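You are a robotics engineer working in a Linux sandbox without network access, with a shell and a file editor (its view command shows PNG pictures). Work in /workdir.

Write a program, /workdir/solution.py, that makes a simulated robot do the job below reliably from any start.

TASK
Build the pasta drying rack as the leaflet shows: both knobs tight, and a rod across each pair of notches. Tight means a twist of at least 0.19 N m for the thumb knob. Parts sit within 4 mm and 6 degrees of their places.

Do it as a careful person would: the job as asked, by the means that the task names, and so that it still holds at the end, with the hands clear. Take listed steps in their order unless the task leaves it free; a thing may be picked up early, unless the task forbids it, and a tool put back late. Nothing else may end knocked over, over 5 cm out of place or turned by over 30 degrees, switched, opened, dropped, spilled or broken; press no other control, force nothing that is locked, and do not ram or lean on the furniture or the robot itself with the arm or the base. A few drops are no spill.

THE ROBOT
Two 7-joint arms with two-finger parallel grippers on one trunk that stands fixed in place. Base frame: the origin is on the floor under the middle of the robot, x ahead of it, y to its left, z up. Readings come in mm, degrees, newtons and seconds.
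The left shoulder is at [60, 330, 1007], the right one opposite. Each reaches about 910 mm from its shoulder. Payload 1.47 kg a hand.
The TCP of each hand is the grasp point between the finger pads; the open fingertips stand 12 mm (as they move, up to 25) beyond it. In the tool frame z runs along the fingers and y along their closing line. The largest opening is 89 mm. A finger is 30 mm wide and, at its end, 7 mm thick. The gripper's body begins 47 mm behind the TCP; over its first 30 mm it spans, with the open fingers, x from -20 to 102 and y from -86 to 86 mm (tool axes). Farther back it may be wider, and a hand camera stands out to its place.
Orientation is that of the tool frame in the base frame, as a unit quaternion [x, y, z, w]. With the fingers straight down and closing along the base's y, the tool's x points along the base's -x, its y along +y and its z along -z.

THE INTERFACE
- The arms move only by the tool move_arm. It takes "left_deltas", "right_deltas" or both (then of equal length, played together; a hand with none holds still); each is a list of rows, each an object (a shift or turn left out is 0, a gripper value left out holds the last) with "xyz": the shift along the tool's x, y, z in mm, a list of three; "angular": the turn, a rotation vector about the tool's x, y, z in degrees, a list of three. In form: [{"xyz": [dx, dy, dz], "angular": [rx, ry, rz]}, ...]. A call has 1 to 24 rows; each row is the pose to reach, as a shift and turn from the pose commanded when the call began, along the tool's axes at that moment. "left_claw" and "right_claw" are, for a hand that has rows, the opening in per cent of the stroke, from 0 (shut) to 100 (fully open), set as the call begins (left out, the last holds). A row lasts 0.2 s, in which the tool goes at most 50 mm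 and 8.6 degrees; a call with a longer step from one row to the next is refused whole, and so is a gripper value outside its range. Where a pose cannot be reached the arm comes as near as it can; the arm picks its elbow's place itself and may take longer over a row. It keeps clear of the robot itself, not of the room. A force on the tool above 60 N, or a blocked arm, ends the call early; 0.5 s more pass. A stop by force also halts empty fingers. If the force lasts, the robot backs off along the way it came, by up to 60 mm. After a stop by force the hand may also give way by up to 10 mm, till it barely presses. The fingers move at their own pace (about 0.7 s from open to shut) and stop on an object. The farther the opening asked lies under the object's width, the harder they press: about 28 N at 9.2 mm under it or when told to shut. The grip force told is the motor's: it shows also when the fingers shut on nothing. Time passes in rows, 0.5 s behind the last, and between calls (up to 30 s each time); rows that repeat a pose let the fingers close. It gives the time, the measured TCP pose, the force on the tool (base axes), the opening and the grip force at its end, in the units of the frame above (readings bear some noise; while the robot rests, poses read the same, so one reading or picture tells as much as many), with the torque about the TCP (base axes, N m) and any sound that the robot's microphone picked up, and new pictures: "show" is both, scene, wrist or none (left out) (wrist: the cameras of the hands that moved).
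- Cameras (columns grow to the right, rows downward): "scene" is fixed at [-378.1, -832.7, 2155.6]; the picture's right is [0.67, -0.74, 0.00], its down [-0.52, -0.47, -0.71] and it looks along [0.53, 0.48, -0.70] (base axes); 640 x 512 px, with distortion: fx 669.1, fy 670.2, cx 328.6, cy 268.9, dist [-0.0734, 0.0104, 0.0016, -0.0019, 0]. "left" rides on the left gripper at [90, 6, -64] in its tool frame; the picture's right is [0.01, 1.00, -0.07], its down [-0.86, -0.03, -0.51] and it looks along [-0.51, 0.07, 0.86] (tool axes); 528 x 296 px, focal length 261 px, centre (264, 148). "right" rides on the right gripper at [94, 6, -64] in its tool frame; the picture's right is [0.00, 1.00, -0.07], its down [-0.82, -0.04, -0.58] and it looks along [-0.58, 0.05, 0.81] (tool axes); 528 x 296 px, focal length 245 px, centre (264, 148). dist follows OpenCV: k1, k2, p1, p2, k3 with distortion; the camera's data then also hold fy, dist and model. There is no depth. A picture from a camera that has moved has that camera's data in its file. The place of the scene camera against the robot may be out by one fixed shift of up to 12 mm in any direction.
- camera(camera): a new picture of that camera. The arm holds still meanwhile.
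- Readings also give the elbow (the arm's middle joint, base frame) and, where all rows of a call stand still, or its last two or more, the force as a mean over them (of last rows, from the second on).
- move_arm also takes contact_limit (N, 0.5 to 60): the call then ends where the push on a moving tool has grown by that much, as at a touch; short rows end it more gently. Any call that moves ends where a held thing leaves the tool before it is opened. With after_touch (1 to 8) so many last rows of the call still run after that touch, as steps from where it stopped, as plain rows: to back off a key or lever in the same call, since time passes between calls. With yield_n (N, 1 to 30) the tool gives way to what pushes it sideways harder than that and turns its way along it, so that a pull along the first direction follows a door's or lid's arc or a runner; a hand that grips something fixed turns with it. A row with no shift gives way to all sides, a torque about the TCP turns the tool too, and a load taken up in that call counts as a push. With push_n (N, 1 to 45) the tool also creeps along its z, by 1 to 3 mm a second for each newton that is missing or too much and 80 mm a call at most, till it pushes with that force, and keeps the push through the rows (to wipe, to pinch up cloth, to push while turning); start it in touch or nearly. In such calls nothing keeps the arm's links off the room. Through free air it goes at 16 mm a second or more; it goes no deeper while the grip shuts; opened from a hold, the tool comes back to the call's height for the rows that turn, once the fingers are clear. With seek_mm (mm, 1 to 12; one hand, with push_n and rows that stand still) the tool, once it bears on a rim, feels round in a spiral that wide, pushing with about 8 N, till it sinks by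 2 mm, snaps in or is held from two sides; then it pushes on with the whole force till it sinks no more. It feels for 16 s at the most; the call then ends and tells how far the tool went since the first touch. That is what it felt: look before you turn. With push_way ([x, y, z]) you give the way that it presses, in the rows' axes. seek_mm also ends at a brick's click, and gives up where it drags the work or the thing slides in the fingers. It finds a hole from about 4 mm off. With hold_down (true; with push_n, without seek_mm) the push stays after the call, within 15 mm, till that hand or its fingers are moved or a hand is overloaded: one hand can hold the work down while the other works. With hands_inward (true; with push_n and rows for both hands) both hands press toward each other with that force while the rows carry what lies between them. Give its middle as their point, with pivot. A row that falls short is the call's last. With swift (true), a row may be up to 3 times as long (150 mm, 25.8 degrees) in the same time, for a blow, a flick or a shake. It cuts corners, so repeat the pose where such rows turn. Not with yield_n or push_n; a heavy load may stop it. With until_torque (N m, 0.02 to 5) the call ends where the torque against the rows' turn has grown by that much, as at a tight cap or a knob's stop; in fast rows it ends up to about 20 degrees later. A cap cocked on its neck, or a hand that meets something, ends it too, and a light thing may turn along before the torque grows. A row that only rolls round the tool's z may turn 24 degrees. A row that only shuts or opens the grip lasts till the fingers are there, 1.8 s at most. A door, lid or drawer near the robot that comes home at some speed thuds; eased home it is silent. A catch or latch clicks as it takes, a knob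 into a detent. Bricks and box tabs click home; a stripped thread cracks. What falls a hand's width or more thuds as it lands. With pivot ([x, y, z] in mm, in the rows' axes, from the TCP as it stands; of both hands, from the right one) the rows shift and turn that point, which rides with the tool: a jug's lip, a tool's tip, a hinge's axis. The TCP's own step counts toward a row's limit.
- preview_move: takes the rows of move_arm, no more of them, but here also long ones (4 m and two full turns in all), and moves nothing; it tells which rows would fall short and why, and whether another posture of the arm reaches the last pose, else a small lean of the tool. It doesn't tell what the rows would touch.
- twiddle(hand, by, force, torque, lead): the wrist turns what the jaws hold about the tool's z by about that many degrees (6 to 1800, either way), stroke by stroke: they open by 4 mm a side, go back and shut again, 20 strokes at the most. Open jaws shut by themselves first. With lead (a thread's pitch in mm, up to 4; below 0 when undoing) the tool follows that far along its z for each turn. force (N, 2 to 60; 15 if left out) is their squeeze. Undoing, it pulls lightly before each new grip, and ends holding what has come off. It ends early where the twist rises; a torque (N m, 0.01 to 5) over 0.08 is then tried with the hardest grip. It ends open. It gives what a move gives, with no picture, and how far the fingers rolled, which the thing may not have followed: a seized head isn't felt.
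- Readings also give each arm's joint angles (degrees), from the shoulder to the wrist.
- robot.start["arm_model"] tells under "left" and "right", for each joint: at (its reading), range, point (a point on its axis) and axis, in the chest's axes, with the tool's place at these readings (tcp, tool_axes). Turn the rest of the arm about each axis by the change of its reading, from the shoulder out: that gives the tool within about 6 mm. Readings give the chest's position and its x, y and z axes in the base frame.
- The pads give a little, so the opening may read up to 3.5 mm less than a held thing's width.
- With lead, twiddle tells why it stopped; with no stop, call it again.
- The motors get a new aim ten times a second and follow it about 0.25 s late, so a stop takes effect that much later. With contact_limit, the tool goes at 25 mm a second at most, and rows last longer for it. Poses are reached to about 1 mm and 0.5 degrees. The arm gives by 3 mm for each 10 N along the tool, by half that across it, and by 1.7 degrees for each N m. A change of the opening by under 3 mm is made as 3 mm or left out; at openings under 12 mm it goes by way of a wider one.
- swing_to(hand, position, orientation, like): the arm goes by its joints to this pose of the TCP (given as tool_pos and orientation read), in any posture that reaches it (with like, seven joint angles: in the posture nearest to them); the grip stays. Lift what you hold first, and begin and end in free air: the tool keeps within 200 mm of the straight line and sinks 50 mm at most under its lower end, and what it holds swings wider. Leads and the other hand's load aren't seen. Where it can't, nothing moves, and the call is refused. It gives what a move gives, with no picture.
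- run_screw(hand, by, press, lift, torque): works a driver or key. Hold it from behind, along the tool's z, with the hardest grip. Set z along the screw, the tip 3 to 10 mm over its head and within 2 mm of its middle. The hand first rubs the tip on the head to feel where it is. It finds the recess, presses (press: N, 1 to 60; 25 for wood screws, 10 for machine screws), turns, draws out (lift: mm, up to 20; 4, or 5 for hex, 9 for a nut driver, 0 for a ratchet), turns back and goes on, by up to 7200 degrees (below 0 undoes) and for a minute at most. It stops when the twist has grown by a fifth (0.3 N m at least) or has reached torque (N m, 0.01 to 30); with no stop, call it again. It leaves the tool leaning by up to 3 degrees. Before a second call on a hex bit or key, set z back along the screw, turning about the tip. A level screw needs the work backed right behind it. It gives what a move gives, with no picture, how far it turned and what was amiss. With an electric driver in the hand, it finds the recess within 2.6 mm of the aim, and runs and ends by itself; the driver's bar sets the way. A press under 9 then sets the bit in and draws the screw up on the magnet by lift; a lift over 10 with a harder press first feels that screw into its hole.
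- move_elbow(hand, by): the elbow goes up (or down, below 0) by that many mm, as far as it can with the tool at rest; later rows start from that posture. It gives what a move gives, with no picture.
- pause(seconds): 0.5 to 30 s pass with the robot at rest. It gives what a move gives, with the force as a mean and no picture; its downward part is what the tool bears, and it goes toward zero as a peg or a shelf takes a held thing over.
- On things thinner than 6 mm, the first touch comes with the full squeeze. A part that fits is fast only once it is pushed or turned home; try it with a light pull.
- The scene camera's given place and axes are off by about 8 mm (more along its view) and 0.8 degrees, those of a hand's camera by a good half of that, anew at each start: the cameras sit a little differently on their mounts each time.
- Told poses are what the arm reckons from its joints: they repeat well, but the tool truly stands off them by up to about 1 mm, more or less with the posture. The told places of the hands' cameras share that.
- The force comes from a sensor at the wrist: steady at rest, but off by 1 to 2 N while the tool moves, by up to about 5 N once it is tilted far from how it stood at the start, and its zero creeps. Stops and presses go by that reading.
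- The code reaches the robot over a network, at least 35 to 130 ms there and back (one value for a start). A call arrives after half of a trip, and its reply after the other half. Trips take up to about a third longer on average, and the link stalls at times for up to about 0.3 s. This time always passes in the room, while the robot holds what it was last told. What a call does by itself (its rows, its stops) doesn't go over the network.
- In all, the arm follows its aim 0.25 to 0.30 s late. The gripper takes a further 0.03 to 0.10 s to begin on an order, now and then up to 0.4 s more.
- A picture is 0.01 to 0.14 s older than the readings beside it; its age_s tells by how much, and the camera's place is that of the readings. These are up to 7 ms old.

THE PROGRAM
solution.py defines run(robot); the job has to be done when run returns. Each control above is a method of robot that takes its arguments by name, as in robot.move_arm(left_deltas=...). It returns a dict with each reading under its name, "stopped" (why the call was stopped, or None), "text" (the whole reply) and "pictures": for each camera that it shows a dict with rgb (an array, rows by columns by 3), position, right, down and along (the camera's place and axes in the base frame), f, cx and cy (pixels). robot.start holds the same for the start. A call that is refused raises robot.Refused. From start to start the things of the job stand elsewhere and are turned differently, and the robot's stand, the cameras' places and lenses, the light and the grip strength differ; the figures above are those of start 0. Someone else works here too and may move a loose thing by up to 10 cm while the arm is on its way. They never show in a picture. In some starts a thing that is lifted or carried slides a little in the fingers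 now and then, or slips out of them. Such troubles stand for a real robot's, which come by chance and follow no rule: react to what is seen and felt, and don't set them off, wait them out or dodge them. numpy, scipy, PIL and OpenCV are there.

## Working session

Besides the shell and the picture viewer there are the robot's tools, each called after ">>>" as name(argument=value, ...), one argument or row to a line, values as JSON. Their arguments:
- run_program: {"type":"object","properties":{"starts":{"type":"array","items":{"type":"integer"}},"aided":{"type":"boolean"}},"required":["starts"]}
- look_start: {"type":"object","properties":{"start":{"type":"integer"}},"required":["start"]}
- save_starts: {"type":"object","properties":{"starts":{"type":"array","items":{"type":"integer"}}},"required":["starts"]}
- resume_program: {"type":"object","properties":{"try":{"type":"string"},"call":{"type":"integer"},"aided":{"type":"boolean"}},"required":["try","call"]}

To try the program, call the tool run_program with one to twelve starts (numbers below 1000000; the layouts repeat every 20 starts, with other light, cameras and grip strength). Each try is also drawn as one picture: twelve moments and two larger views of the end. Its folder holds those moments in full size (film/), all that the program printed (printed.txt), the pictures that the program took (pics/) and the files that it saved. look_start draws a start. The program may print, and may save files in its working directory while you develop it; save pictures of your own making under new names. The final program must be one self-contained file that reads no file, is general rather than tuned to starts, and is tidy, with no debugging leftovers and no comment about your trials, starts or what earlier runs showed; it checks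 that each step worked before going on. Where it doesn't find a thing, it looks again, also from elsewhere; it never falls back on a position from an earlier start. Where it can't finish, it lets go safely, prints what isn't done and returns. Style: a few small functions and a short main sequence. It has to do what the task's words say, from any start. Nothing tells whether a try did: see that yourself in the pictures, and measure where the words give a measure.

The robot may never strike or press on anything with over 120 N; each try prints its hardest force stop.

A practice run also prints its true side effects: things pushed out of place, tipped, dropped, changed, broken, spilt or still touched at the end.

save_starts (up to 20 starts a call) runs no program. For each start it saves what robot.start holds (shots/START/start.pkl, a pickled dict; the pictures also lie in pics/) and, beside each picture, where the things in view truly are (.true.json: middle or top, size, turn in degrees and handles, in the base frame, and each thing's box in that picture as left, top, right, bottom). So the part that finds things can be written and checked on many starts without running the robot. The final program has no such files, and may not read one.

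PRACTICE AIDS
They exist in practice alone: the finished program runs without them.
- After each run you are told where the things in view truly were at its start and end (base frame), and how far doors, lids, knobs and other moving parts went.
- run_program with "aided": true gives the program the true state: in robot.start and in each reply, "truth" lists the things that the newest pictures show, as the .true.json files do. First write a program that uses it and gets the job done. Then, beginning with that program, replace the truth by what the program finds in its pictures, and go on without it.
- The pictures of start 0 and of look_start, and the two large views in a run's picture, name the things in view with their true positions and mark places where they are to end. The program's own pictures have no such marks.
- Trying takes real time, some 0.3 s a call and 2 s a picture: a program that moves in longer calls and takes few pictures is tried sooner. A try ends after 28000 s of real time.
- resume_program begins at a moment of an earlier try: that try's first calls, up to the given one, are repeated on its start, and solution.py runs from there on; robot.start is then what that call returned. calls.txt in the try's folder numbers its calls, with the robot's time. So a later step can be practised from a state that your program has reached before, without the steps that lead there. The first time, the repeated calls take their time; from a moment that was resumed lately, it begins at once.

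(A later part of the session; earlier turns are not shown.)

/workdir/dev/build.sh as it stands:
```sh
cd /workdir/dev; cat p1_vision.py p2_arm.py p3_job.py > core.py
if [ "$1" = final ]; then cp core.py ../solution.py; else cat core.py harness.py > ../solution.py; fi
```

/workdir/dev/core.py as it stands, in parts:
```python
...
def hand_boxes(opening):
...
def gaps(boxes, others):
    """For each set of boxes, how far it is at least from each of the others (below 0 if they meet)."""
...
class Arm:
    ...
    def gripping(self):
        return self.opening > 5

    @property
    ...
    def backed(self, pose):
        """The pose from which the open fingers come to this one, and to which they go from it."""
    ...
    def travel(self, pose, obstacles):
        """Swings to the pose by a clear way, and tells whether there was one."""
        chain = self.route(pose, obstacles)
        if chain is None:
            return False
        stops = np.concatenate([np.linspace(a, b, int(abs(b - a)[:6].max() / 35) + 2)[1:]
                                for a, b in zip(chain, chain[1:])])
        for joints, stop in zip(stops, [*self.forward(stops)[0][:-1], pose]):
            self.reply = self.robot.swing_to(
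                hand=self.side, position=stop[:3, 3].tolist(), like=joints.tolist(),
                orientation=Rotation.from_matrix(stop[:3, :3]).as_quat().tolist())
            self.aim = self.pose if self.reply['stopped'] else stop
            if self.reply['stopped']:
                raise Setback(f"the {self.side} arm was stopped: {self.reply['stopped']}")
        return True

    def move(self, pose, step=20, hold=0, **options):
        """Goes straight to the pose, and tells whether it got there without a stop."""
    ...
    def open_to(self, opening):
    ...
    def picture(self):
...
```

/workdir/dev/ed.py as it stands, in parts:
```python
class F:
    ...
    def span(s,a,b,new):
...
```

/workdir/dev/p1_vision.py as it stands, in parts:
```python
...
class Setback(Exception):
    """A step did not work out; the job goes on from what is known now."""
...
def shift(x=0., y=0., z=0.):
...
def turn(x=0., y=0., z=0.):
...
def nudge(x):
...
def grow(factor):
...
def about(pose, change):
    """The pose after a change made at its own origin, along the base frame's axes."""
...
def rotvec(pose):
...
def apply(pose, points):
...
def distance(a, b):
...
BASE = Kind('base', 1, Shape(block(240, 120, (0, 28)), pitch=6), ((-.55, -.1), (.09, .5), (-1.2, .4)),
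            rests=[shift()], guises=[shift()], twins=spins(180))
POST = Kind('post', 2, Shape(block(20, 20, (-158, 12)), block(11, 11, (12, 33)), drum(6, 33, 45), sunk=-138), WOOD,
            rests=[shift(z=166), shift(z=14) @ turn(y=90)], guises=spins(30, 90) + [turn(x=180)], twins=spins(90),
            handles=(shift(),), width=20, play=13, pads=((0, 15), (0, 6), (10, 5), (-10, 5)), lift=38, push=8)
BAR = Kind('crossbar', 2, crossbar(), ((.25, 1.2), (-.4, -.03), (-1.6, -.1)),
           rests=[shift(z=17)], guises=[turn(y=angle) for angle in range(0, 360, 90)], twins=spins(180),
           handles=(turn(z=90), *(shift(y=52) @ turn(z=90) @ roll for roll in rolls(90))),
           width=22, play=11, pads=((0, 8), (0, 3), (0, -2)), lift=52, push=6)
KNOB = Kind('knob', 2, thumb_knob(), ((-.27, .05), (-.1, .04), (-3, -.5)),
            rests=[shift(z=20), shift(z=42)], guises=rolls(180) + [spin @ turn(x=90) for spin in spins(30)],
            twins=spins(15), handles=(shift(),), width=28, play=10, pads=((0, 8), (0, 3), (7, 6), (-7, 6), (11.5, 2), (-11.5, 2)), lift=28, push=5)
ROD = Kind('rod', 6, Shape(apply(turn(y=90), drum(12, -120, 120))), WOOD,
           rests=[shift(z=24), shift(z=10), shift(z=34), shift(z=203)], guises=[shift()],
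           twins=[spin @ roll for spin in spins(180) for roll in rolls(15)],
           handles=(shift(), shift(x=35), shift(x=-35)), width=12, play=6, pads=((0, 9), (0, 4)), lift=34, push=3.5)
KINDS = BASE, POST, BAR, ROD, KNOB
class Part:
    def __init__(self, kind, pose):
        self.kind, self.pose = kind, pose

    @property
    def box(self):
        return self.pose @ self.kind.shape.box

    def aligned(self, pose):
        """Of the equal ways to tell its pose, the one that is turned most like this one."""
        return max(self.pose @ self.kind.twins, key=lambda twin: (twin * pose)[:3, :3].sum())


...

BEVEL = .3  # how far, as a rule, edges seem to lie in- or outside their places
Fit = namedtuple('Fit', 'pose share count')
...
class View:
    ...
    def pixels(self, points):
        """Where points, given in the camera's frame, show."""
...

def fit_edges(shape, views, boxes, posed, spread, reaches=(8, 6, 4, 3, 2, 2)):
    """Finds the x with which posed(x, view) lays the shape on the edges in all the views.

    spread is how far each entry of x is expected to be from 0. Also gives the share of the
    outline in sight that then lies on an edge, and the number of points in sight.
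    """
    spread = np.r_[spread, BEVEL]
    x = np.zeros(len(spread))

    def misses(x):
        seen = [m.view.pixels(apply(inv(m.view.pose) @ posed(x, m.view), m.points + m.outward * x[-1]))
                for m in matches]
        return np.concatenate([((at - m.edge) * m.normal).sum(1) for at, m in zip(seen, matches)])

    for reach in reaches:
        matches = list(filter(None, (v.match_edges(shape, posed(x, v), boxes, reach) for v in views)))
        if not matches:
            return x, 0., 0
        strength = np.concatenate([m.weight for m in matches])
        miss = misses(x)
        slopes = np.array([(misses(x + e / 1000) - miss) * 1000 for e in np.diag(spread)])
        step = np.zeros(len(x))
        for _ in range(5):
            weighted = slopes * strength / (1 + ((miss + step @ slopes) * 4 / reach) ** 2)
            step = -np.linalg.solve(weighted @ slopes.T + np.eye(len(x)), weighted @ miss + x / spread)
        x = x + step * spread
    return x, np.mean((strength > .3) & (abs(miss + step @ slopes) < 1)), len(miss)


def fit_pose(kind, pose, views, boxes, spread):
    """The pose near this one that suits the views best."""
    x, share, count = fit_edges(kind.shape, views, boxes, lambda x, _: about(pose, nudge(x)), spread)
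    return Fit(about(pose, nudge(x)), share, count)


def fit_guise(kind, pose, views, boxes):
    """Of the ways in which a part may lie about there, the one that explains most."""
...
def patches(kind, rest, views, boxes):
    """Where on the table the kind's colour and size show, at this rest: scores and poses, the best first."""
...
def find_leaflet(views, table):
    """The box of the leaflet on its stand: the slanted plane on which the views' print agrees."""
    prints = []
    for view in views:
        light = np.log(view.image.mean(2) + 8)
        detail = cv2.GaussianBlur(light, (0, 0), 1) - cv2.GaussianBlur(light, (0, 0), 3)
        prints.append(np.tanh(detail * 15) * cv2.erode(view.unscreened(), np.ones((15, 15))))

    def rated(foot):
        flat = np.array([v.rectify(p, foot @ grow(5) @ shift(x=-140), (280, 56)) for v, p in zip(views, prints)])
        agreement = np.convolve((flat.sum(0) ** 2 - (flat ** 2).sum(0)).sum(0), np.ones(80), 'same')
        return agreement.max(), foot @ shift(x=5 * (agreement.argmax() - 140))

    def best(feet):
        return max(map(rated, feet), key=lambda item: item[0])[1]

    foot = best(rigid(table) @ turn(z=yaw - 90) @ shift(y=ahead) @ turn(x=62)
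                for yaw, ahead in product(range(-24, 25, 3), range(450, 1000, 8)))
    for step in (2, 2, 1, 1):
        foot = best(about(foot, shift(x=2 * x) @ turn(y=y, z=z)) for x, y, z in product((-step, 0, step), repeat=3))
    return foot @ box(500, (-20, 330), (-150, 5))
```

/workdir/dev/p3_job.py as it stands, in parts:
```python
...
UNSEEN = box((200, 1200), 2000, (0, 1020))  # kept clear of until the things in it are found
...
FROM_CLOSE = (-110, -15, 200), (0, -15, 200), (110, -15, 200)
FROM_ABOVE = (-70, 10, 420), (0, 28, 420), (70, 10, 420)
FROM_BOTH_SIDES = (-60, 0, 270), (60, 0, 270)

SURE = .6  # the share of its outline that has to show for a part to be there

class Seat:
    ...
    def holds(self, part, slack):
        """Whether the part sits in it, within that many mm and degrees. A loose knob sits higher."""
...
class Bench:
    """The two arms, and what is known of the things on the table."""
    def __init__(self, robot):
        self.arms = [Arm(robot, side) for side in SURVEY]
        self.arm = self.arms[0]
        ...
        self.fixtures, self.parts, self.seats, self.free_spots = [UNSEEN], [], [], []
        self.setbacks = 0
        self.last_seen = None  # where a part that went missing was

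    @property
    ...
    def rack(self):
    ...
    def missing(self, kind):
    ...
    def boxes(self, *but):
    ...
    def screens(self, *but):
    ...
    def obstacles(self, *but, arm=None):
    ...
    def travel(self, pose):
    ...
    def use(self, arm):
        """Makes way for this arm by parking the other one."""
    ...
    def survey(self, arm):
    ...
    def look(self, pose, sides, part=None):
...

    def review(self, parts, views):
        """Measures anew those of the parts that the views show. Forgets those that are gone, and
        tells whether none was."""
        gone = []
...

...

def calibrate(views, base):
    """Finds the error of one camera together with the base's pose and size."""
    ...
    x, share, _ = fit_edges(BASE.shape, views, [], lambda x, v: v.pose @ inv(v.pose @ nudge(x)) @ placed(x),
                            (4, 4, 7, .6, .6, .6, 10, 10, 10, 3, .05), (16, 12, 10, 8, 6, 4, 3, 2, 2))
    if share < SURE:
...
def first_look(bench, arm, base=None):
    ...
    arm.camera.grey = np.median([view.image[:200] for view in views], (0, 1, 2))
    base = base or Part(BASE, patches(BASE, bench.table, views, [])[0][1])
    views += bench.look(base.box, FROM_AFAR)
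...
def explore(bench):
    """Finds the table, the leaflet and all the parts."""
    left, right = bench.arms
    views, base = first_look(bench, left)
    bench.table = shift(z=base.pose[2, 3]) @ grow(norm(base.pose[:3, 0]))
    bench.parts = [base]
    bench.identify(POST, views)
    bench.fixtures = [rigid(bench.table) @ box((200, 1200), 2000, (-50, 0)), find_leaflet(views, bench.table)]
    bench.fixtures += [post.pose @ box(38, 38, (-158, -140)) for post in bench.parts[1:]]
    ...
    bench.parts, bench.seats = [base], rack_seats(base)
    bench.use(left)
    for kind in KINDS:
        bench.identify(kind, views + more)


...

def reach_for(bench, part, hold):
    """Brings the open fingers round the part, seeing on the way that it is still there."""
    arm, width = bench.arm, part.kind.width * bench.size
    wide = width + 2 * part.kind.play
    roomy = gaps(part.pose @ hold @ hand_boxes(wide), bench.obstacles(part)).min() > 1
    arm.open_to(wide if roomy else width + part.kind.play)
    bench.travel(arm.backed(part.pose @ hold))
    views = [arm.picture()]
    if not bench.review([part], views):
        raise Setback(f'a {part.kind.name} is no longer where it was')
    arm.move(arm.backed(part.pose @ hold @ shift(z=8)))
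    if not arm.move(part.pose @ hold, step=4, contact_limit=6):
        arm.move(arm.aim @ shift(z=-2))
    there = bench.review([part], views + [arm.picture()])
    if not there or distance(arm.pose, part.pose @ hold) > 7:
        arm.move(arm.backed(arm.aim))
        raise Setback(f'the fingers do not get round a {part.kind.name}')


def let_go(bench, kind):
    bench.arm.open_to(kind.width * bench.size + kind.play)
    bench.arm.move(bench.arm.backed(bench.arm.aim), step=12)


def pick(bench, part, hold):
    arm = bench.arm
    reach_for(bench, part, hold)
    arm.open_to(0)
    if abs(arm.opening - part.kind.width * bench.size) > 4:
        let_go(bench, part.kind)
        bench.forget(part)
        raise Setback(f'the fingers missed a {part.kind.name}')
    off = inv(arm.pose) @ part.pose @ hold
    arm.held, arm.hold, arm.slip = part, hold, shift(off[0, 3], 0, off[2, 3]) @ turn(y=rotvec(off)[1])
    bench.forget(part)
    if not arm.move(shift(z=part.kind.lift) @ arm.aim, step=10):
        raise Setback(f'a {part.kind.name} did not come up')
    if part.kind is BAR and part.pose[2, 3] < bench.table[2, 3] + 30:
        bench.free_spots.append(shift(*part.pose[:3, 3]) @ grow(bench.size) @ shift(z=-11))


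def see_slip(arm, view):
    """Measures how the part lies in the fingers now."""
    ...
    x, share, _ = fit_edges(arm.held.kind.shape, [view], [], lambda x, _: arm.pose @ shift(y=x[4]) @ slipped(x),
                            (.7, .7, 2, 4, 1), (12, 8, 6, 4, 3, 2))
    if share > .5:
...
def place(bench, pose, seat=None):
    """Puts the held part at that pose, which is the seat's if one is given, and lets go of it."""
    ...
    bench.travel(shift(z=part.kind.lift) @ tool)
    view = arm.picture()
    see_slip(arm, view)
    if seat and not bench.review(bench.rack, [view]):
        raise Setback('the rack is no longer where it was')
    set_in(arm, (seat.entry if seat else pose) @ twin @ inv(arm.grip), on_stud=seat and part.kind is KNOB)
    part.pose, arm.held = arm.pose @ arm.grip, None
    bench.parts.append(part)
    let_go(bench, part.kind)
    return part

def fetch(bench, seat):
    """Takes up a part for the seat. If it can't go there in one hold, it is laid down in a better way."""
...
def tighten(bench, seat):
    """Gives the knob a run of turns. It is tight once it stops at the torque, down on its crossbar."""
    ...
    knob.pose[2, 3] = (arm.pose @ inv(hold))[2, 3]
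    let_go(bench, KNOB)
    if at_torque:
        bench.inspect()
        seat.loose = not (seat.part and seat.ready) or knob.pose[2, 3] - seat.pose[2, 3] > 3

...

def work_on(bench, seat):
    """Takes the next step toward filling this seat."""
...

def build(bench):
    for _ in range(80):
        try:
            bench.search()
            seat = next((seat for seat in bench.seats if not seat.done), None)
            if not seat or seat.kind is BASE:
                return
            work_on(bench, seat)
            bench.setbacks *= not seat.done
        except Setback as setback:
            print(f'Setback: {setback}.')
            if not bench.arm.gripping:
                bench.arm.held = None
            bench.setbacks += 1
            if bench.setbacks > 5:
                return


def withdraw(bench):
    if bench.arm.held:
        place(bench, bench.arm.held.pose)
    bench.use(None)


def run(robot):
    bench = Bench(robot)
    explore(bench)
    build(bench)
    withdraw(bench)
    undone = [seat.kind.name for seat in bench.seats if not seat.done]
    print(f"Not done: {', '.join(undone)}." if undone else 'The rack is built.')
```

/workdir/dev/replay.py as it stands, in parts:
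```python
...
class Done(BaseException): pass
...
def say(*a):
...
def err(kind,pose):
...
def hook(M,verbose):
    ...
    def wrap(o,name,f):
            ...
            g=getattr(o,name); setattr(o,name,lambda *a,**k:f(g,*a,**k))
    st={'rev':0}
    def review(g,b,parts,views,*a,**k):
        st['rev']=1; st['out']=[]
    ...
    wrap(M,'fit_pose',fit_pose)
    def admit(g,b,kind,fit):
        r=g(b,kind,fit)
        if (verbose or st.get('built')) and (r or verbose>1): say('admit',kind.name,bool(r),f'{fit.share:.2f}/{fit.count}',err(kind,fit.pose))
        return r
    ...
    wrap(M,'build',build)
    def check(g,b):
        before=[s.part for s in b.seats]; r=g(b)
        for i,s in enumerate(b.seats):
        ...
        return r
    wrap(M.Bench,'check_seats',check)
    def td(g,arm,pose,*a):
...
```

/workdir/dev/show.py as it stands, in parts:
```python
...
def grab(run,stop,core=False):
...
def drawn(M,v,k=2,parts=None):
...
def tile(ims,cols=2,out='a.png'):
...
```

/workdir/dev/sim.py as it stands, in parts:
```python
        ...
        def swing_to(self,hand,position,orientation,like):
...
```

View /workdir/dev/a.png

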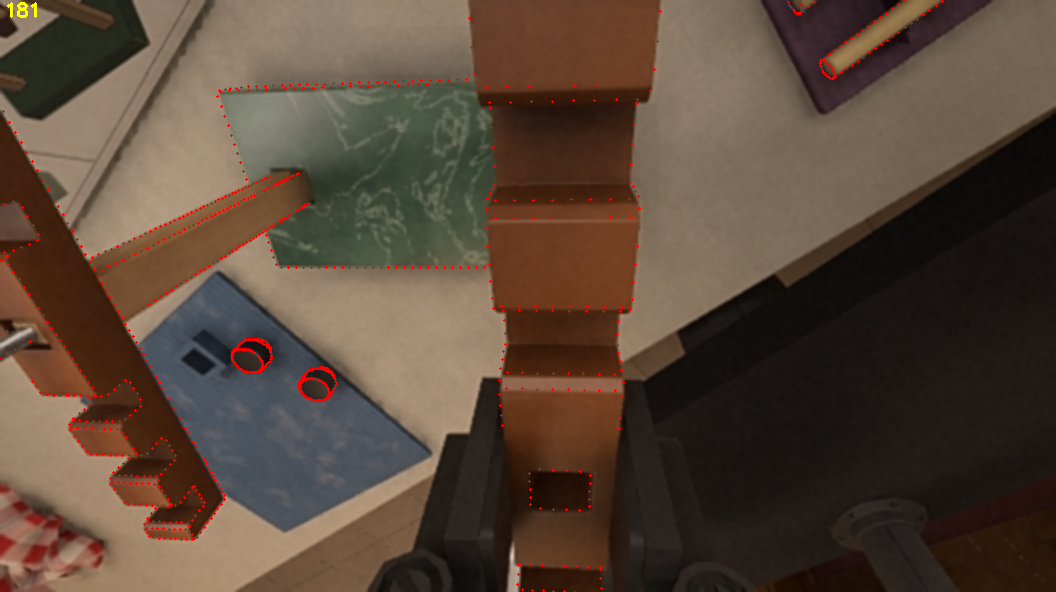

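```bash
cd /workdir/dev && cat ed.py && cat > e1.py <<'E'
from ed import F
with F('p1_vision.py') as r:
    r('''BEVEL = .3  # how far''','''REACHES = 16, 12, 10, 8, 6, 4, 3, 2, 2  # how many pixels away edges are looked for, round by round
BEVEL = .3  # how far''')
    r("spread, reaches=(8, 6, 4, 3, 2, 2)):","spread, rounds):")
    r("    for reach in reaches:\n","    for reach in REACHES[-rounds:]:\n")
    r('''    """The pose near this one that suits the views best."""
    x, share, count = fit_edges(kind.shape, views, boxes, lambda x, _: about(pose, nudge(x)), spread)
''','''    """The pose near this one that suits the views best, from a narrow search and a wide one."""
    fits = [fit_edges(kind.shape, views, boxes, lambda x, _: about(pose, nudge(x)), spread, n) for n in (3, 6)]
    x, share, count = max(fits, key=lambda fit: fit[1] - norm(fit[0][:6] / spread) / 30)
''')
    r("@ turn(x=62)","@ turn(x=63)")
    r("(-150, 5))","(-150, 9))")
with F('p2_arm.py') as r:
    r("        return self.opening > 5\n","        return abs(self.opening - self.held.width) < 4\n")
    r('''            self.reply = self.robot.swing_to(
                hand=self.side, position=stop[:3, 3].tolist(), like=joints.tolist(),
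                orientation=Rotation.from_matrix(stop[:3, :3]).as_quat().tolist())
''','''            try:
                self.reply = self.robot.swing_to(
                    hand=self.side, position=stop[:3, 3].tolist(), like=joints.tolist(),
                    orientation=Rotation.from_matrix(stop[:3, :3]).as_quat().tolist())
            except self.robot.Refused:
                return False
''')
with F('p1_vision.py') as r:
    r('''    def aligned(self, pose):''','''    @property
    def width(self):
        return self.kind.width * norm(self.pose[:3, 0])

    def aligned(self, pose):''')
with F('p3_job.py') as r:
    r("import_dummy","") if 0 else None
    r('''        self.setbacks = 0
        self.last_seen = None  # where a part that went missing was
''','''        self.setbacks = 0
        self.last_seen = {}  # for a kind, where a part of it went missing
''')
    r.span("    def review(self, parts, views):","def calibrate(views, base):",'''    def refit(self, part, views):
        spread = (3, 3, .01, .01, .01, 2) if part.kind is BASE else (3, 3, 1, 1, 1, 3)
        return fit_pose(part.kind, part.pose, views, self.screens(part), spread)

    def measure(self, part, views):
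        """Measures the part anew. Gives the share of it that is there: all, if it is out of sight."""
        fit = self.refit(part, views)
        if fit.count > 30 and fit.share > SURE:
            part.pose = fit.pose
        return fit.share if fit.count > 30 else 1

    def rack_in_place(self, view):
        """Whether most of what shows of the rack is where it was."""
        fits = [(self.refit(part, [view]), part.pose) for part in self.rack]
        return sum(fit.count * (1 if fit.share > SURE and distance(fit.pose, pose) < 3 else -1)
                   for fit, pose in fits) >= 0

    def forget(self, part):
        self.parts.remove(part)
        self.last_seen[part.kind] = part.pose
        for seat in self.seats:
            seat.part = None if seat.part is part else seat.part

    def admit(self, kind, fit):
        """Takes a missing part into account if it shows well, where no other one is."""
        part = Part(kind, fit.pose)
        apart = all(distance(part.box, other) > 11 for other in self.boxes())
        if self.missing(kind) and fit.count > 60 and fit.share > SURE and apart:
            self.parts.append(part)

    def identify(self, kind, views):
        """Looks for the missing parts of a kind on the table. What isn't plain is seen from close by."""
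        for rest in kind.rests:
            if not self.missing(kind) or not views:
                return
            tall = [part.box for part in self.parts if part.kind is not BASE]
            found = patches(kind, self.table @ rest, views, tall)[:self.missing(kind) + 5]
            fits = [(fit_guise(kind, pose, views, self.boxes()), score, pose) for score, pose in found]
            for fit, score, pose in sorted(fits, key=lambda item: -item[0].share - item[1]):
                if not self.missing(kind) or fit.share + score < .85:
                    break
                if kind is KNOB or fit.share < .72 or fit.count < 800:
                    part = Part(kind, pose)
                    fit = fit_guise(kind, pose, self.look(part.box, FROM_CLOSE, part), self.boxes())
                self.admit(kind, fit)

    def search(self, kind):
        """Looks for what is missing of a kind: on the rack, near its last place, then all over the table."""
        if self.missing(kind) and kind in self.last_seen:
            self.identify(kind, self.look(shift(*self.last_seen[kind][:2, 3]) @ self.table, FROM_ABOVE))
        if self.missing(kind):
            self.inspect()
        for arm in sorted(self.arms, key=lambda arm: arm is not self.arm):
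            if self.missing(kind):
                self.identify(kind, self.survey(arm))

    def follow_rack(self, *parts):
        """Finds the base anew, and takes it that the rack and these parts on it went along."""
        base = self.rack[0]
        views = self.look(base.pose, FROM_ABOVE)
        moved = Part(BASE, find_base(views, self.table))
        if self.measure(moved, views) < SURE:
            raise Setback('the base does not show clearly')
        change = moved.aligned(base.pose) @ inv(base.pose)
        for part in (*self.rack, *parts):
            part.pose = change @ part.pose

    def inspect(self, *parts):
        """Measures the rack and these parts on it, and sees which seats are filled."""
        views = self.look(self.rack[0].pose @ shift(z=185), FROM_BOTH_SIDES)
        if self.measure(self.rack[0], views) < .75:
            self.follow_rack(*parts)
            views = self.look(self.rack[0].pose @ shift(z=185), FROM_BOTH_SIDES)
        for part in (*self.rack[1:], *parts):
            if self.measure(part, views) < GONE and (part in parts or part.kind is ROD):
                self.forget(part)
        for seat in self.seats:
            if seat.ready and (not seat.part or seat.kind is ROD):
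                if not seat.part and self.missing(seat.kind):
                    self.admit(seat.kind, self.refit(Part(seat.kind, seat.entry), views))
                slack = 3.8 if seat.part else 3.2
                seat.part = next((part for part in self.parts if seat.holds(part, slack)), None)


def find_base(views, table):
    found = patches(BASE, table, views, []) if views else []
    if not found:
        raise Setback('the base is not in sight')
    return found[0][1]


''')
    r("SURE = .6  # the share of its outline that has to show for a part to be there","SURE, GONE = .6, .5  # shares of its outline: a part is there above the one, and gone below the other")
    r(''', (16, 12, 10, 8, 6, 4, 3, 2, 2))''',', len(REACHES))')
    r("(.7, .7, 2, 4, 1), (12, 8, 6, 4, 3, 2))","(.7, .7, 2, 4, 1), 8)")
    r("patches(BASE, bench.table, views, [])[0][1])","find_base(views, bench.table))")
    r('''    left, right = bench.arms
''','''    left, right = bench.arms
    bench.fixtures, bench.parts = [UNSEEN], []
''')
    r('''    bench.parts = [base]
    bench.identify(POST, views)
''','''    bench.parts = [base]
    bench.identify(POST, views)
''')
    r('''    bench.use(left)
    for kind in KINDS:
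        bench.identify(kind, views + more)
''','''    bench.measure(base, views)
    bench.use(left)
    for kind in KINDS:
        bench.identify(kind, views + more)
        bench.search(kind)
    return True
''')
    r.span("def reach_for(bench, part, hold):","def see_slip(arm, view):",'''def reach_for(bench, part, hold):
    """Brings the open fingers round the part, seeing on the way that it is still there."""
    arm, play = bench.arm, part.kind.play
    roomy = gaps(part.pose @ hold @ hand_boxes(part.width + 2 * play), bench.obstacles(part)).min() > 1
    arm.open_to(part.width + (2 if roomy else 1) * play)
    bench.travel(arm.backed(part.pose @ hold))
    views = [arm.picture()]
    there = bench.measure(part, views) > SURE
    if there:
        arm.move(arm.backed(part.pose @ hold @ shift(z=8)))
        if not arm.move(part.pose @ hold, step=4, contact_limit=6):
            arm.move(arm.aim @ shift(z=-2))
        there = bench.measure(part, views + [arm.picture()]) > SURE
        if there and distance(arm.pose, part.pose @ hold) < 7:
            return
        arm.move(arm.backed(arm.aim))
    bench.forget(part)
    raise Setback(f'the fingers do not get round a {part.kind.name}' if there else
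                  f'a {part.kind.name} is no longer where it was')


def let_go(arm, part):
    arm.held = None
    arm.open_to(part.width + part.kind.play)
    arm.move(arm.backed(arm.aim), step=12)


def pick(bench, part, hold):
    arm = bench.arm
    reach_for(bench, part, hold)
    arm.open_to(0)
    off = inv(arm.pose) @ part.pose @ hold
    arm.held, arm.hold, arm.slip = part, hold, shift(off[0, 3], 0, off[2, 3]) @ turn(y=rotvec(off)[1])
    bench.forget(part)
    if not (arm.gripping and arm.move(shift(z=part.kind.lift) @ arm.aim, step=10) and arm.gripping):
        raise Setback(f'a {part.kind.name} did not come up')
    if part.kind is BAR and part.pose[2, 3] < bench.table[2, 3] + 30:
        bench.free_spots.append(shift(*part.pose[:3, 3]) @ grow(bench.size) @ shift(z=-11))


''')
    r('''    view = arm.picture()
    see_slip(arm, view)
    if seat and not bench.review(bench.rack, [view]):
        raise Setback('the rack is no longer where it was')
''','''    view = arm.picture()
    see_slip(arm, view)
    if seat and not bench.rack_in_place(view):
        arm.move(arm.backed(arm.aim))
        bench.inspect()
        if distance(seat.entry, pose) > 3:
            raise Setback('the rack is no longer where it was')
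        bench.travel(shift(z=part.kind.lift) @ tool)
''')
    r('''    part.pose, arm.held = arm.pose @ arm.grip, None
    bench.parts.append(part)
    let_go(bench, part.kind)
''','''    part.pose = arm.pose @ arm.grip
    bench.parts.append(part)
    let_go(arm, part)
''')
    r("    let_go(bench, KNOB)\n","    let_go(arm, knob)\n")
    r("seat.loose = not (seat.part and seat.ready) or knob.pose[2, 3] - seat.pose[2, 3] > 3","seat.loose = knob.pose[2, 3] - seat.pose[2, 3] > 3")
    s=r.s if hasattr(r,'s') else None
src=open('p3_job.py').read()
src=src[:src.index('def work_on(bench, seat):')]+'''def build(bench):
    """Takes the next step on the first seat that isn't done, or tells that all are."""
    seat = next((seat for seat in bench.seats if not seat.done), None)
    held = bench.arm.held
    if not seat:
        return True
    if seat.part:
        tighten(bench, seat)
    elif held:
        bench.inspect(place(bench, seat.entry, seat))
    else:
        bench.search(seat.kind)
        if not seat.part:
            fetch(bench, seat)
    if seat.done:
        bench.setbacks = 0
    return False


def withdraw(bench):
    """Puts back what is still held, and parks the arms."""
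    if bench.arm.held:
        place(bench, bench.arm.held.pose)
    bench.use(None)
    return True


def persist(bench, step):
    """Repeats the step till it tells that it is through, unless there are too many setbacks in a row."""
    bench.setbacks = 0
    for _ in range(80):
        arm = bench.arm
        try:
            if arm.held and not arm.gripping:
                bench.last_seen[arm.held.kind] = arm.pose
                let_go(arm, arm.held)
            if step(bench):
                return True
        except (Setback, arm.robot.Refused) as setback:
            print(f'Setback: {setback}.')
            bench.setbacks += 1
            if bench.setbacks > 6:
                break
    return False


def run(robot):
    bench = Bench(robot)
    built = persist(bench, explore) and persist(bench, build)
    if not persist(bench, withdraw):
        print('Not done: the hands are not clear.')
    undone = ', '.join(seat.kind.name for seat in bench.seats if not seat.done)
    print('The rack is built.' if built else f"Not done: {undone or 'the whole rack'}.")
'''
open('p3_job.py','w').write(src)
E
python e1.py && sh build.sh && python -m pyflakes core.py; grep -n "def calibrate" -A3 core.py | head
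```

```text
class F:
    def __init__(s,p): s.p=p; s.s=open(p).read()
    def __enter__(s): return s
    def __exit__(s,*a):
        if not a[0]: open(s.p,'w').write(s.s)
    def __call__(s,a,b):
        assert s.s.count(a)==1,(s.s.count(a),a)
        s.s=s.s.replace(a,b)
    def span(s,a,b,new):
        i=s.s.index(a); j=s.s.index(b,i+1) if b else len(s.s); s.s=s.s[:i]+new+s.s[j:]
864:def calibrate(views, base):
865-    """Finds the error of one camera together with the base's pose and size."""
866-    def placed(x):
867-        return base.pose @ shift(*x[6:9]) @ turn(z=x[9]) @ grow(1 + x[10])
python3.13: No module named pyflakes
```

>>> run_program(
  starts=[3,18,2,9],
  aided=true,
)

```text
start 3: the program ran to its end; ended at 1013 s after 452 calls; force stops 0; side effects: none; picture: runs/011_start3/film.png
truly, at the start (base frame, mm): green marble base middle [459.0, 46.0, 758.0], turned -134.0 degrees; rack post middle [520.0, 428.0, 852.0], turned 86.0 degrees; notched crossbar middle [330.0, 386.0, 763.0], turned -98.0 degrees; rack post middle [503.0, 311.0, 852.0], turned -98.0 degrees; notched crossbar middle [387.0, 378.0, 763.0], turned -98.0 degrees; drying rod middle [330.0, -283.0, 770.0], turned 175.0 degrees; drying rod middle [370.0, -287.0, 770.0], turned 175.0 degrees; drying rod middle [410.0, -291.0, 770.0], turned 175.0 degrees; drying rod middle [450.0, -294.0, 770.0], turned 175.0 degrees; drying rod middle [488.0, -298.0, 770.0], turned -5.0 degrees; drying rod middle [528.0, -302.0, 770.0], turned -5.0 degrees; thumb knob middle [473.0, 273.0, 762.0], turned -34.0 degrees; thumb knob middle [417.0, 258.0, 762.0], turned 15.0 degrees; purple drying mat middle [429.0, -292.0, 756.0], turned -95.0 degrees; blue drying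 mat middle [428.0, 372.0, 757.0], turned -98.0 degrees; pasta rack leaflet middle [725.0, 92.0, 885.0], turned -94.0 degrees
truly, at the end (base frame, mm): green marble base middle [459.0, 46.0, 758.0], turned -134.0 degrees; rack post middle [398.0, -18.0, 854.0], turned 47.0 degrees; notched crossbar middle [398.0, -18.0, 932.0], turned 137.0 degrees; rack post middle [520.0, 110.0, 854.0], turned -134.0 degrees; notched crossbar middle [520.0, 111.0, 932.0], turned 136.0 degrees; drying rod middle [433.0, 71.0, 937.0], turned -44.0 degrees; drying rod middle [388.0, 114.0, 937.0], turned 136.0 degrees; drying rod middle [411.0, 93.0, 937.0], turned -44.0 degrees; drying rod middle [484.0, 21.0, 937.0], turned 136.0 degrees; drying rod middle [507.0, 0.0, 937.0], turned 136.0 degrees; drying rod middle [529.0, -23.0, 937.0], turned 137.0 degrees; thumb knob middle [520.0, 111.0, 953.0], turned 139.0 degrees; thumb knob middle [398.0, -18.0, 953.0], turned 112.0 degrees; blue drying mat middle [428.0, 372.0, 757.0], turned -98.0 degrees; purple drying mat middle [428.0, -292.0, 756.0], turned -95.0 degrees
The rack is built.

start 18: the program ran to its end; ended at 1187 s after 518 calls; force stops 0; side effects: none; picture: runs/011_start18/film.png
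truly, at the start (base frame, mm): green marble base middle [491.0, -37.0, 758.0], turned -83.0 degrees; rack post middle [568.0, 354.0, 856.0], turned -180.0 degrees; notched crossbar middle [373.0, 296.0, 763.0], turned -94.0 degrees; rack post middle [558.0, 231.0, 856.0], turned -94.0 degrees; notched crossbar middle [432.0, 292.0, 763.0], turned -94.0 degrees; drying rod middle [329.0, -362.0, 768.0], turned -178.0 degrees; drying rod middle [367.0, -361.0, 768.0], turned -178.0 degrees; drying rod middle [404.0, -360.0, 768.0], turned -178.0 degrees; drying rod middle [442.0, -359.0, 768.0], turned -178.0 degrees; drying rod middle [479.0, -357.0, 768.0], turned 2.0 degrees; drying rod middle [517.0, -356.0, 768.0], turned 2.0 degrees; thumb knob middle [510.0, 205.0, 762.0], turned -81.0 degrees; thumb knob middle [581.0, 156.0, 762.0], turned -88.0 degrees; purple drying mat middle [423.0, -359.0, 754.0], turned -88.0 degrees; blue drying mat middle [475.0, 289.0, 756.0], turned -94.0 degrees; pasta rack leaflet middle [752.0, 25.0, 884.0], turned -86.0 degrees
truly, at the end (base frame, mm): green marble base middle [491.0, -37.0, 758.0], turned -83.0 degrees; rack post middle [502.0, -128.0, 858.0], turned 97.0 degrees; notched crossbar middle [502.0, -128.0, 939.0], turned -174.0 degrees; rack post middle [479.0, 55.0, 858.0], turned -83.0 degrees; notched crossbar middle [480.0, 55.0, 939.0], turned -174.0 degrees; drying rod middle [454.0, -41.0, 944.0], turned 7.0 degrees; drying rod middle [593.0, -29.0, 944.0], turned 7.0 degrees; drying rod middle [388.0, -45.0, 944.0], turned 7.0 degrees; drying rod middle [421.0, -45.0, 944.0], turned 7.0 degrees; drying rod middle [560.0, -32.0, 944.0], turned -173.0 degrees; drying rod middle [527.0, -35.0, 944.0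], turned -173.0 degrees; thumb knob middle [502.0, -128.0, 961.0], turned 111.0 degrees; thumb knob middle [479.0, 55.0, 961.0], turned 108.0 degrees; purple drying mat middle [423.0, -359.0, 754.0], turned -88.0 degrees
Setback: a crossbar did not come up.
The rack is built.

start 2: the program ran to its end; ended at 1057 s after 468 calls; force stops 0; side effects: none; picture: runs/011_start2/film.png
truly, at the start (base frame, mm): green marble base middle [443.0, 119.0, 762.0], turned -100.0 degrees; rack post middle [453.0, 534.0, 862.0], turned 93.0 degrees; notched crossbar middle [263.0, 450.0, 767.0], turned -87.0 degrees; rack post middle [460.0, 408.0, 862.0], turned -87.0 degrees; notched crossbar middle [324.0, 454.0, 767.0], turned -87.0 degrees; drying rod middle [393.0, -296.0, 773.0], turned 36.0 degrees; drying rod middle [423.0, -275.0, 773.0], turned 36.0 degrees; drying rod middle [453.0, -253.0, 773.0], turned 36.0 degrees; drying rod middle [483.0, -232.0, 773.0], turned 36.0 degrees; drying rod middle [514.0, -210.0, 773.0], turned -144.0 degrees; drying rod middle [544.0, -189.0, 773.0], turned -144.0 degrees; thumb knob middle [399.0, 342.0, 766.0], turned -126.0 degrees; thumb knob middle [509.0, 569.0, 761.0], turned -100.0 degrees; checked napkin middle [399.0, 873.0, 770.0], its own corners [[376.0, 805.0, 748.0], [301.0, 899.0, 754.0], [349.0, 955.0, 748.0], [536.0, 835.0, 748.0]], 27% lying open; purple drying mat middle [469.0, -243.0, 759.0], turned -54.0 degrees; blue drying mat middle [368.0, 456.0, 760.0], turned -87.0 degrees
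truly, at the end (base frame, mm): green marble base middle [443.0, 119.0, 762.0], turned -100.0 degrees; rack post middle [427.0, 26.0, 864.0], turned 80.0 degrees; notched crossbar middle [427.0, 27.0, 947.0], turned 169.0 degrees; rack post middle [460.0, 212.0, 864.0], turned -100.0 degrees; notched crossbar middle [460.0, 212.0, 947.0], turned 170.0 degrees; drying rod middle [406.0, 124.0, 953.0], turned 170.0 degrees; drying rod middle [547.0, 98.0, 953.0], turned 170.0 degrees; drying rod middle [374.0, 131.0, 953.0], turned 170.0 degrees; drying rod middle [514.0, 107.0, 953.0], turned 170.0 degrees; drying rod middle [480.0, 111.0, 953.0], turned -10.0 degrees; drying rod middle [341.0, 141.0, 953.0], turned 170.0 degrees; thumb knob middle [427.0, 26.0, 969.0], turned -140.0 degrees; thumb knob middle [460.0, 212.0, 969.0], turned 139.0 degrees; blue drying mat middle [368.0, 456.0, 760.0], turned -87.0 degrees
The rack is built.

start 9: the program ran to its end; ended at 1745 s after 1166 calls; force stops 0; side effects: pasta rod is still touched; picture: runs/011_start9/film.png
truly, at the start (base frame, mm): green marble base middle [584.0, 55.0, 763.0], turned -57.0 degrees; rack post middle [683.0, 423.0, 862.0], turned 84.0 degrees; notched crossbar middle [483.0, 371.0, 768.0], turned -96.0 degrees; rack post middle [669.0, 298.0, 862.0], turned -96.0 degrees; notched crossbar middle [543.0, 364.0, 768.0], turned -96.0 degrees; drying rod middle [444.0, -232.0, 772.0], turned -5.0 degrees; drying rod middle [483.0, -235.0, 772.0], turned -5.0 degrees; drying rod middle [521.0, -238.0, 772.0], turned -5.0 degrees; drying rod middle [560.0, -241.0, 772.0], turned -5.0 degrees; drying rod middle [600.0, -244.0, 772.0], turned 175.0 degrees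; drying rod middle [639.0, -247.0, 772.0], turned 175.0 degrees; thumb knob middle [708.0, 250.0, 767.0], turned 103.0 degrees; thumb knob middle [554.0, 222.0, 760.0], turned 78.0 degrees; purple drying mat middle [542.0, -240.0, 759.0], turned -95.0 degrees; blue drying mat middle [587.0, 360.0, 761.0], turned -96.0 degrees
truly, at the end (base frame, mm): green marble base middle [584.0, 55.0, 763.0], turned -57.0 degrees; rack post middle [630.0, -28.0, 865.0], turned 33.0 degrees; notched crossbar middle [625.0, -31.0, 947.0], turned -147.0 degrees; rack post middle [526.0, 129.0, 865.0], turned -147.0 degrees; notched crossbar middle [521.0, 125.0, 947.0], turned -146.0 degrees; drying rod middle [445.0, -232.0, 772.0], turned -5.0 degrees; drying rod middle [490.0, -17.0, 945.0], turned 34.0 degrees; drying rod middle [522.0, -238.0, 772.0], turned -5.0 degrees; drying rod middle [560.0, -241.0, 772.0], turned -5.0 degrees; drying rod middle [620.0, 69.0, 989.0], turned -146.0 degrees; drying rod middle [639.0, -247.0, 772.0], turned 175.0 degrees; thumb knob middle [623.0, -32.0, 969.0], turned 125.0 degrees; thumb knob middle [520.0, 124.0, 969.0], turned 15.0 degrees; pasta rack leaflet middle [848.0, 59.0, 876.0], turned -93.0 degrees; blue drying mat middle [585.0, 358.0, 761.0], turned -97.0 degrees; purple drying mat middle [542.0, -240.0, 759.0], turned -95.0 degrees
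Setback: a rod does not go in.
Setback: a rod does not go in.
Setback: a rod does not go in.
Setback: a rod does not go in.
Setback: a rod does not go in.
Setback: a rod does not go in.
Setback: a rod does not go in.
Setback: a rod does not go in.
Setback: a rod does not go in.
Setback: a rod does not go in.
Setback: a rod does not go in.
Setback: a rod does not go in.
Setback: a rod does not go in.
Setback: a rod does not go in.
Not done: the hands are not clear.
Not done: rod, rod, rod, rod, rod, rod.
```

```bash
cd /workdir/dev; python replay.py 9 330 470 -v | cut -c1-420 | grep -v "^[0-9]* pick" | head -20
```

```text
342 set_in rod right lean15 slip [0.1 0.  1. ] -0.5 e[-0.5  0.9  1.9] y31 t91 pecks [1.7]
422 set_in rod left lean90 slip [ 0.4 -0.  -0.2] -0.5 e[ 1.7 -3.6 -0.1] y34 t90 pecks [22.8 17.4 18.  17.9 17.6 17.7 17.8 17.7 17.9 17.8 17.6 17.9 17.8 17.8 17.5 17.5 17.8]
422 >> Setback: a rod does not go in.
470 set_in rod left lean90 slip [ 0.5  0.  -0.1] -0.8 e[ 1.5 -3.7 -0.2] y34 t90 pecks [17.4 17.5 17.5 17.5 17.4 17.1 17.8 17.4 17.6 17.3 18. ]
470 end
```

```bash
cd /workdir/dev && python - <<'E'
from ed import F
with F('replay.py') as r:
    r.span("    def review(g","    def admit(g",'''    def flush():
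        if st['out']: say(' | '.join(st['out']))
        st['out']=[]
    def refit(g,b,part,views,*a,**k):
        f=g(b,part,views,*a,**k); kind=part.kind; d=M.distance(f.pose,part.pose)
        if f.count and (verbose>1 or verbose and kind.name in('rod','crossbar') and not st.get('hover') or not st.get('hover') and (f.share<.66 or d>3)):
            st['out'].append(f"{kind.name[:4]} {len(views)}v {f.share:.2f}/{f.count} d{d:.1f} {err(kind,f.pose)}")
        if not st['rev']: flush()
        return f
    wrap(M.Bench,'refit',refit)
    def rip(g,b,*a):
        st['hover']=1; r=g(b,*a); st['hover']=0
        if not r: say('rack not in place')
        return r
    wrap(M.Bench,'rack_in_place',rip)
''')
    r("st={'rev':0}","st={'rev':0,'out':[]}")
    r("""        r=g(b,kind,fit)
""","""        n=len(b.parts); g(b,kind,fit); r=len(b.parts)>n
""")
    r("""    def check(g,b):
        before=[s.part for s in b.seats]; r=g(b)""","""    def check(g,b,*a):
        before=[s.part for s in b.seats]; st['rev']=1; r=g(b,*a); st['rev']=0; flush()""")
    r("'check_seats'","'inspect'")
E
python replay.py 9 316 423 -v | cut -c1-330; python - <<'E'
from PIL import Image
import glob
print(sorted(glob.glob('/workdir/runs/011_start9/film/*')))
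E
```

```text
320 set_in rod right lean0 slip [-0.7 -0.   0.9] 0.4 e[-1.   0.6  1.4] y33 t90 pecks [0.4]
326 cros 2v 0.89/690 d0.3 e[ 0.1  0.2 -0.4] y-148 t0 | cros 2v 0.87/618 d0.4 e[ 0.5 -0.6  0.1] y-146 t0 | rod 2v 0.93/208 d2.3 e[ 0.1 -0.7 -0.8] y34 t90
326 seat 7 rod True [-1.8 -0.  -0.9] [-0.  -0.2  0. ]
326 pick rod right [ 600.2 -244.4  773.1] e[ 0.2 -0.4  1.1] y175 t90
330 rod 1v 0.94/144 d0.7 e[-0.  -1.   0.8] y175 t90
333 rod 2v 0.94/238 d0.6 e[-0.1 -1.1  1.4] y175 t90
342 set_in rod right lean15 slip [0.1 0.  1. ] -0.5 e[-0.5  0.9  1.9] y31 t91 pecks [1.7]
348 cros 2v 0.86/659 d0.3 e[-0.1  0.1 -0.5] y-148 t0 | cros 2v 0.88/581 d0.2 e[ 0.5 -0.6  0.3] y-146 t0 | rod 2v 0.93/206 d0.5 e[ 0.  -1.1 -1.2] y34 t90 | rod 2v 0.83/266 d4.4 e[ 1.6 -3.4  2. ] y34 t90
348 seat 8 rod False [-4.3  0.4  1.9] [ 0.1 -0.4 -0.1]
357 cros 2v 0.76/733 d0.9 e[-0.5 -0.2  0.3] y-148 t0 | cros 2v 0.79/769 d1.1 e[-0.6 -0.4  0.4] y-146 t0 | rod 2v 0.89/223 d3.1 e[ 2.  -1.6  1.1] y34 t90
357 seat 7 rod False [-3.8 -1.9  1.4] [-0.   0.1  0.1]
357 seat 8 rod False [-4.6 -0.3  1.1] [ 0.1 -0.2 -0. ]
357 pick rod left [617.6  71.6 954. ] e[ 1.6 -3.4  2. ] y34 t90
360 rod 1v 0.93/123 d0.5 e[ 2.1 -3.4  1.9] y34 t90
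363 rod 2v 0.95/198 d0.3 e[ 2.2 -3.5  1.5] y34 t90
422 set_in rod left lean90 slip [ 0.4 -0.  -0.2] -0.5 e[ 1.7 -3.6 -0.1] y34 t90 pecks [22.8 17.4 18.  17.9 17.6 17.7 17.8 17.7 17.9 17.8 17.6 17.9 17.8 17.8 17.5 17.5 17.8]
422 >> Setback: a rod does not go in.
423 end
['/workdir/runs/011_start9/film/00_0s.png', '/workdir/runs/011_start9/film/01_35s.png', '/workdir/runs/011_start9/film/02_81s.png', '/workdir/runs/011_start9/film/03_152s.png', '/workdir/runs/011_start9/film/04_212s.png', '/workdir/runs/011_start9/film/05_295s.png', '/workdir/runs/011_start9/film/06_571s.png', '/workdir/runs/011_start9/film/07_875s.png', '/workdir/runs/011_start9/film/08_1077s.png', '/workdir/runs/011_start9/film/09_1261s.png', '/workdir/runs/011_start9/film/10_1549s.png', '/workdir/runs/011_start9/film/11_1745s.png']
```

```bash
cd /workdir/dev && python show.py 9 345 348 354 357
```

```text
(no output)
```

View /workdir/dev/a.png

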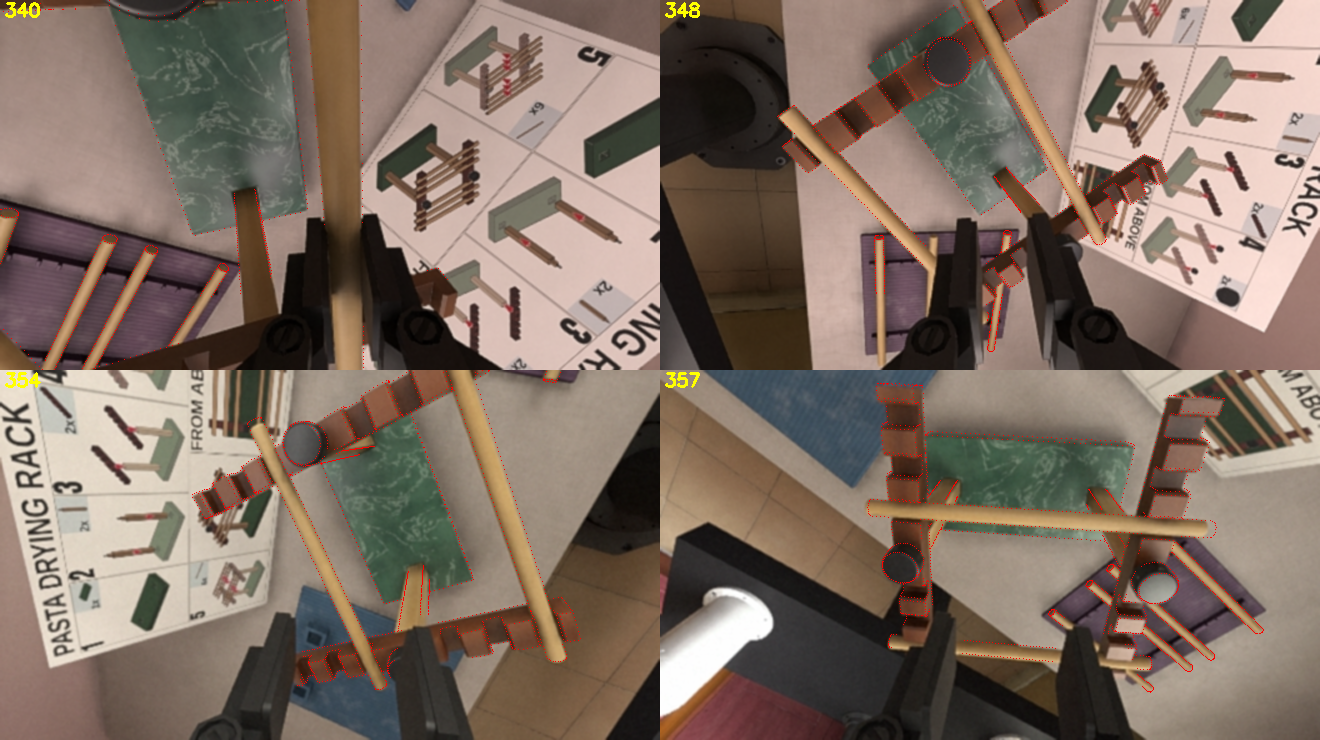

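```bash
cd /workdir/dev && cat > t1.py <<'E'
from show import *
import pickle
M,V=grab('9',357)
v=V[357]
print([(t['name'],t['size']) for t in v.truth if 'base' in t['name'] or 'rod' in t['name']][:2], M.bench.size)
ims=[]
for i in (357,354,348):
  v=V[i]
  for t in v.truth:
    if 'drying rod' in t['name'] and t['centre'][2]>900 and t['centre'][0]>600:
        P=M.shift(*t['centre'])@M.turn(z=t['yaw']-90)@M.grow(M.bench.size)
        im=drawn(M,v,7,[(M.ROD,P,[])])
        for e in (-120,120):
            c=(v.pixels(M.apply(M.inv(v.pose)@P,[[e,0,0]]))[0]+.5)*7
            ims.append(cv2.getRectSubPix(im,(220,220),tuple(map(float,c))))
tile(ims,6)
E
python t1.py
```

```text
[('green marble base', [250.0, 125.0, 29.0]), ('drying rod', [13.0, 13.0, 250.0])] 1.0422473250898838
```

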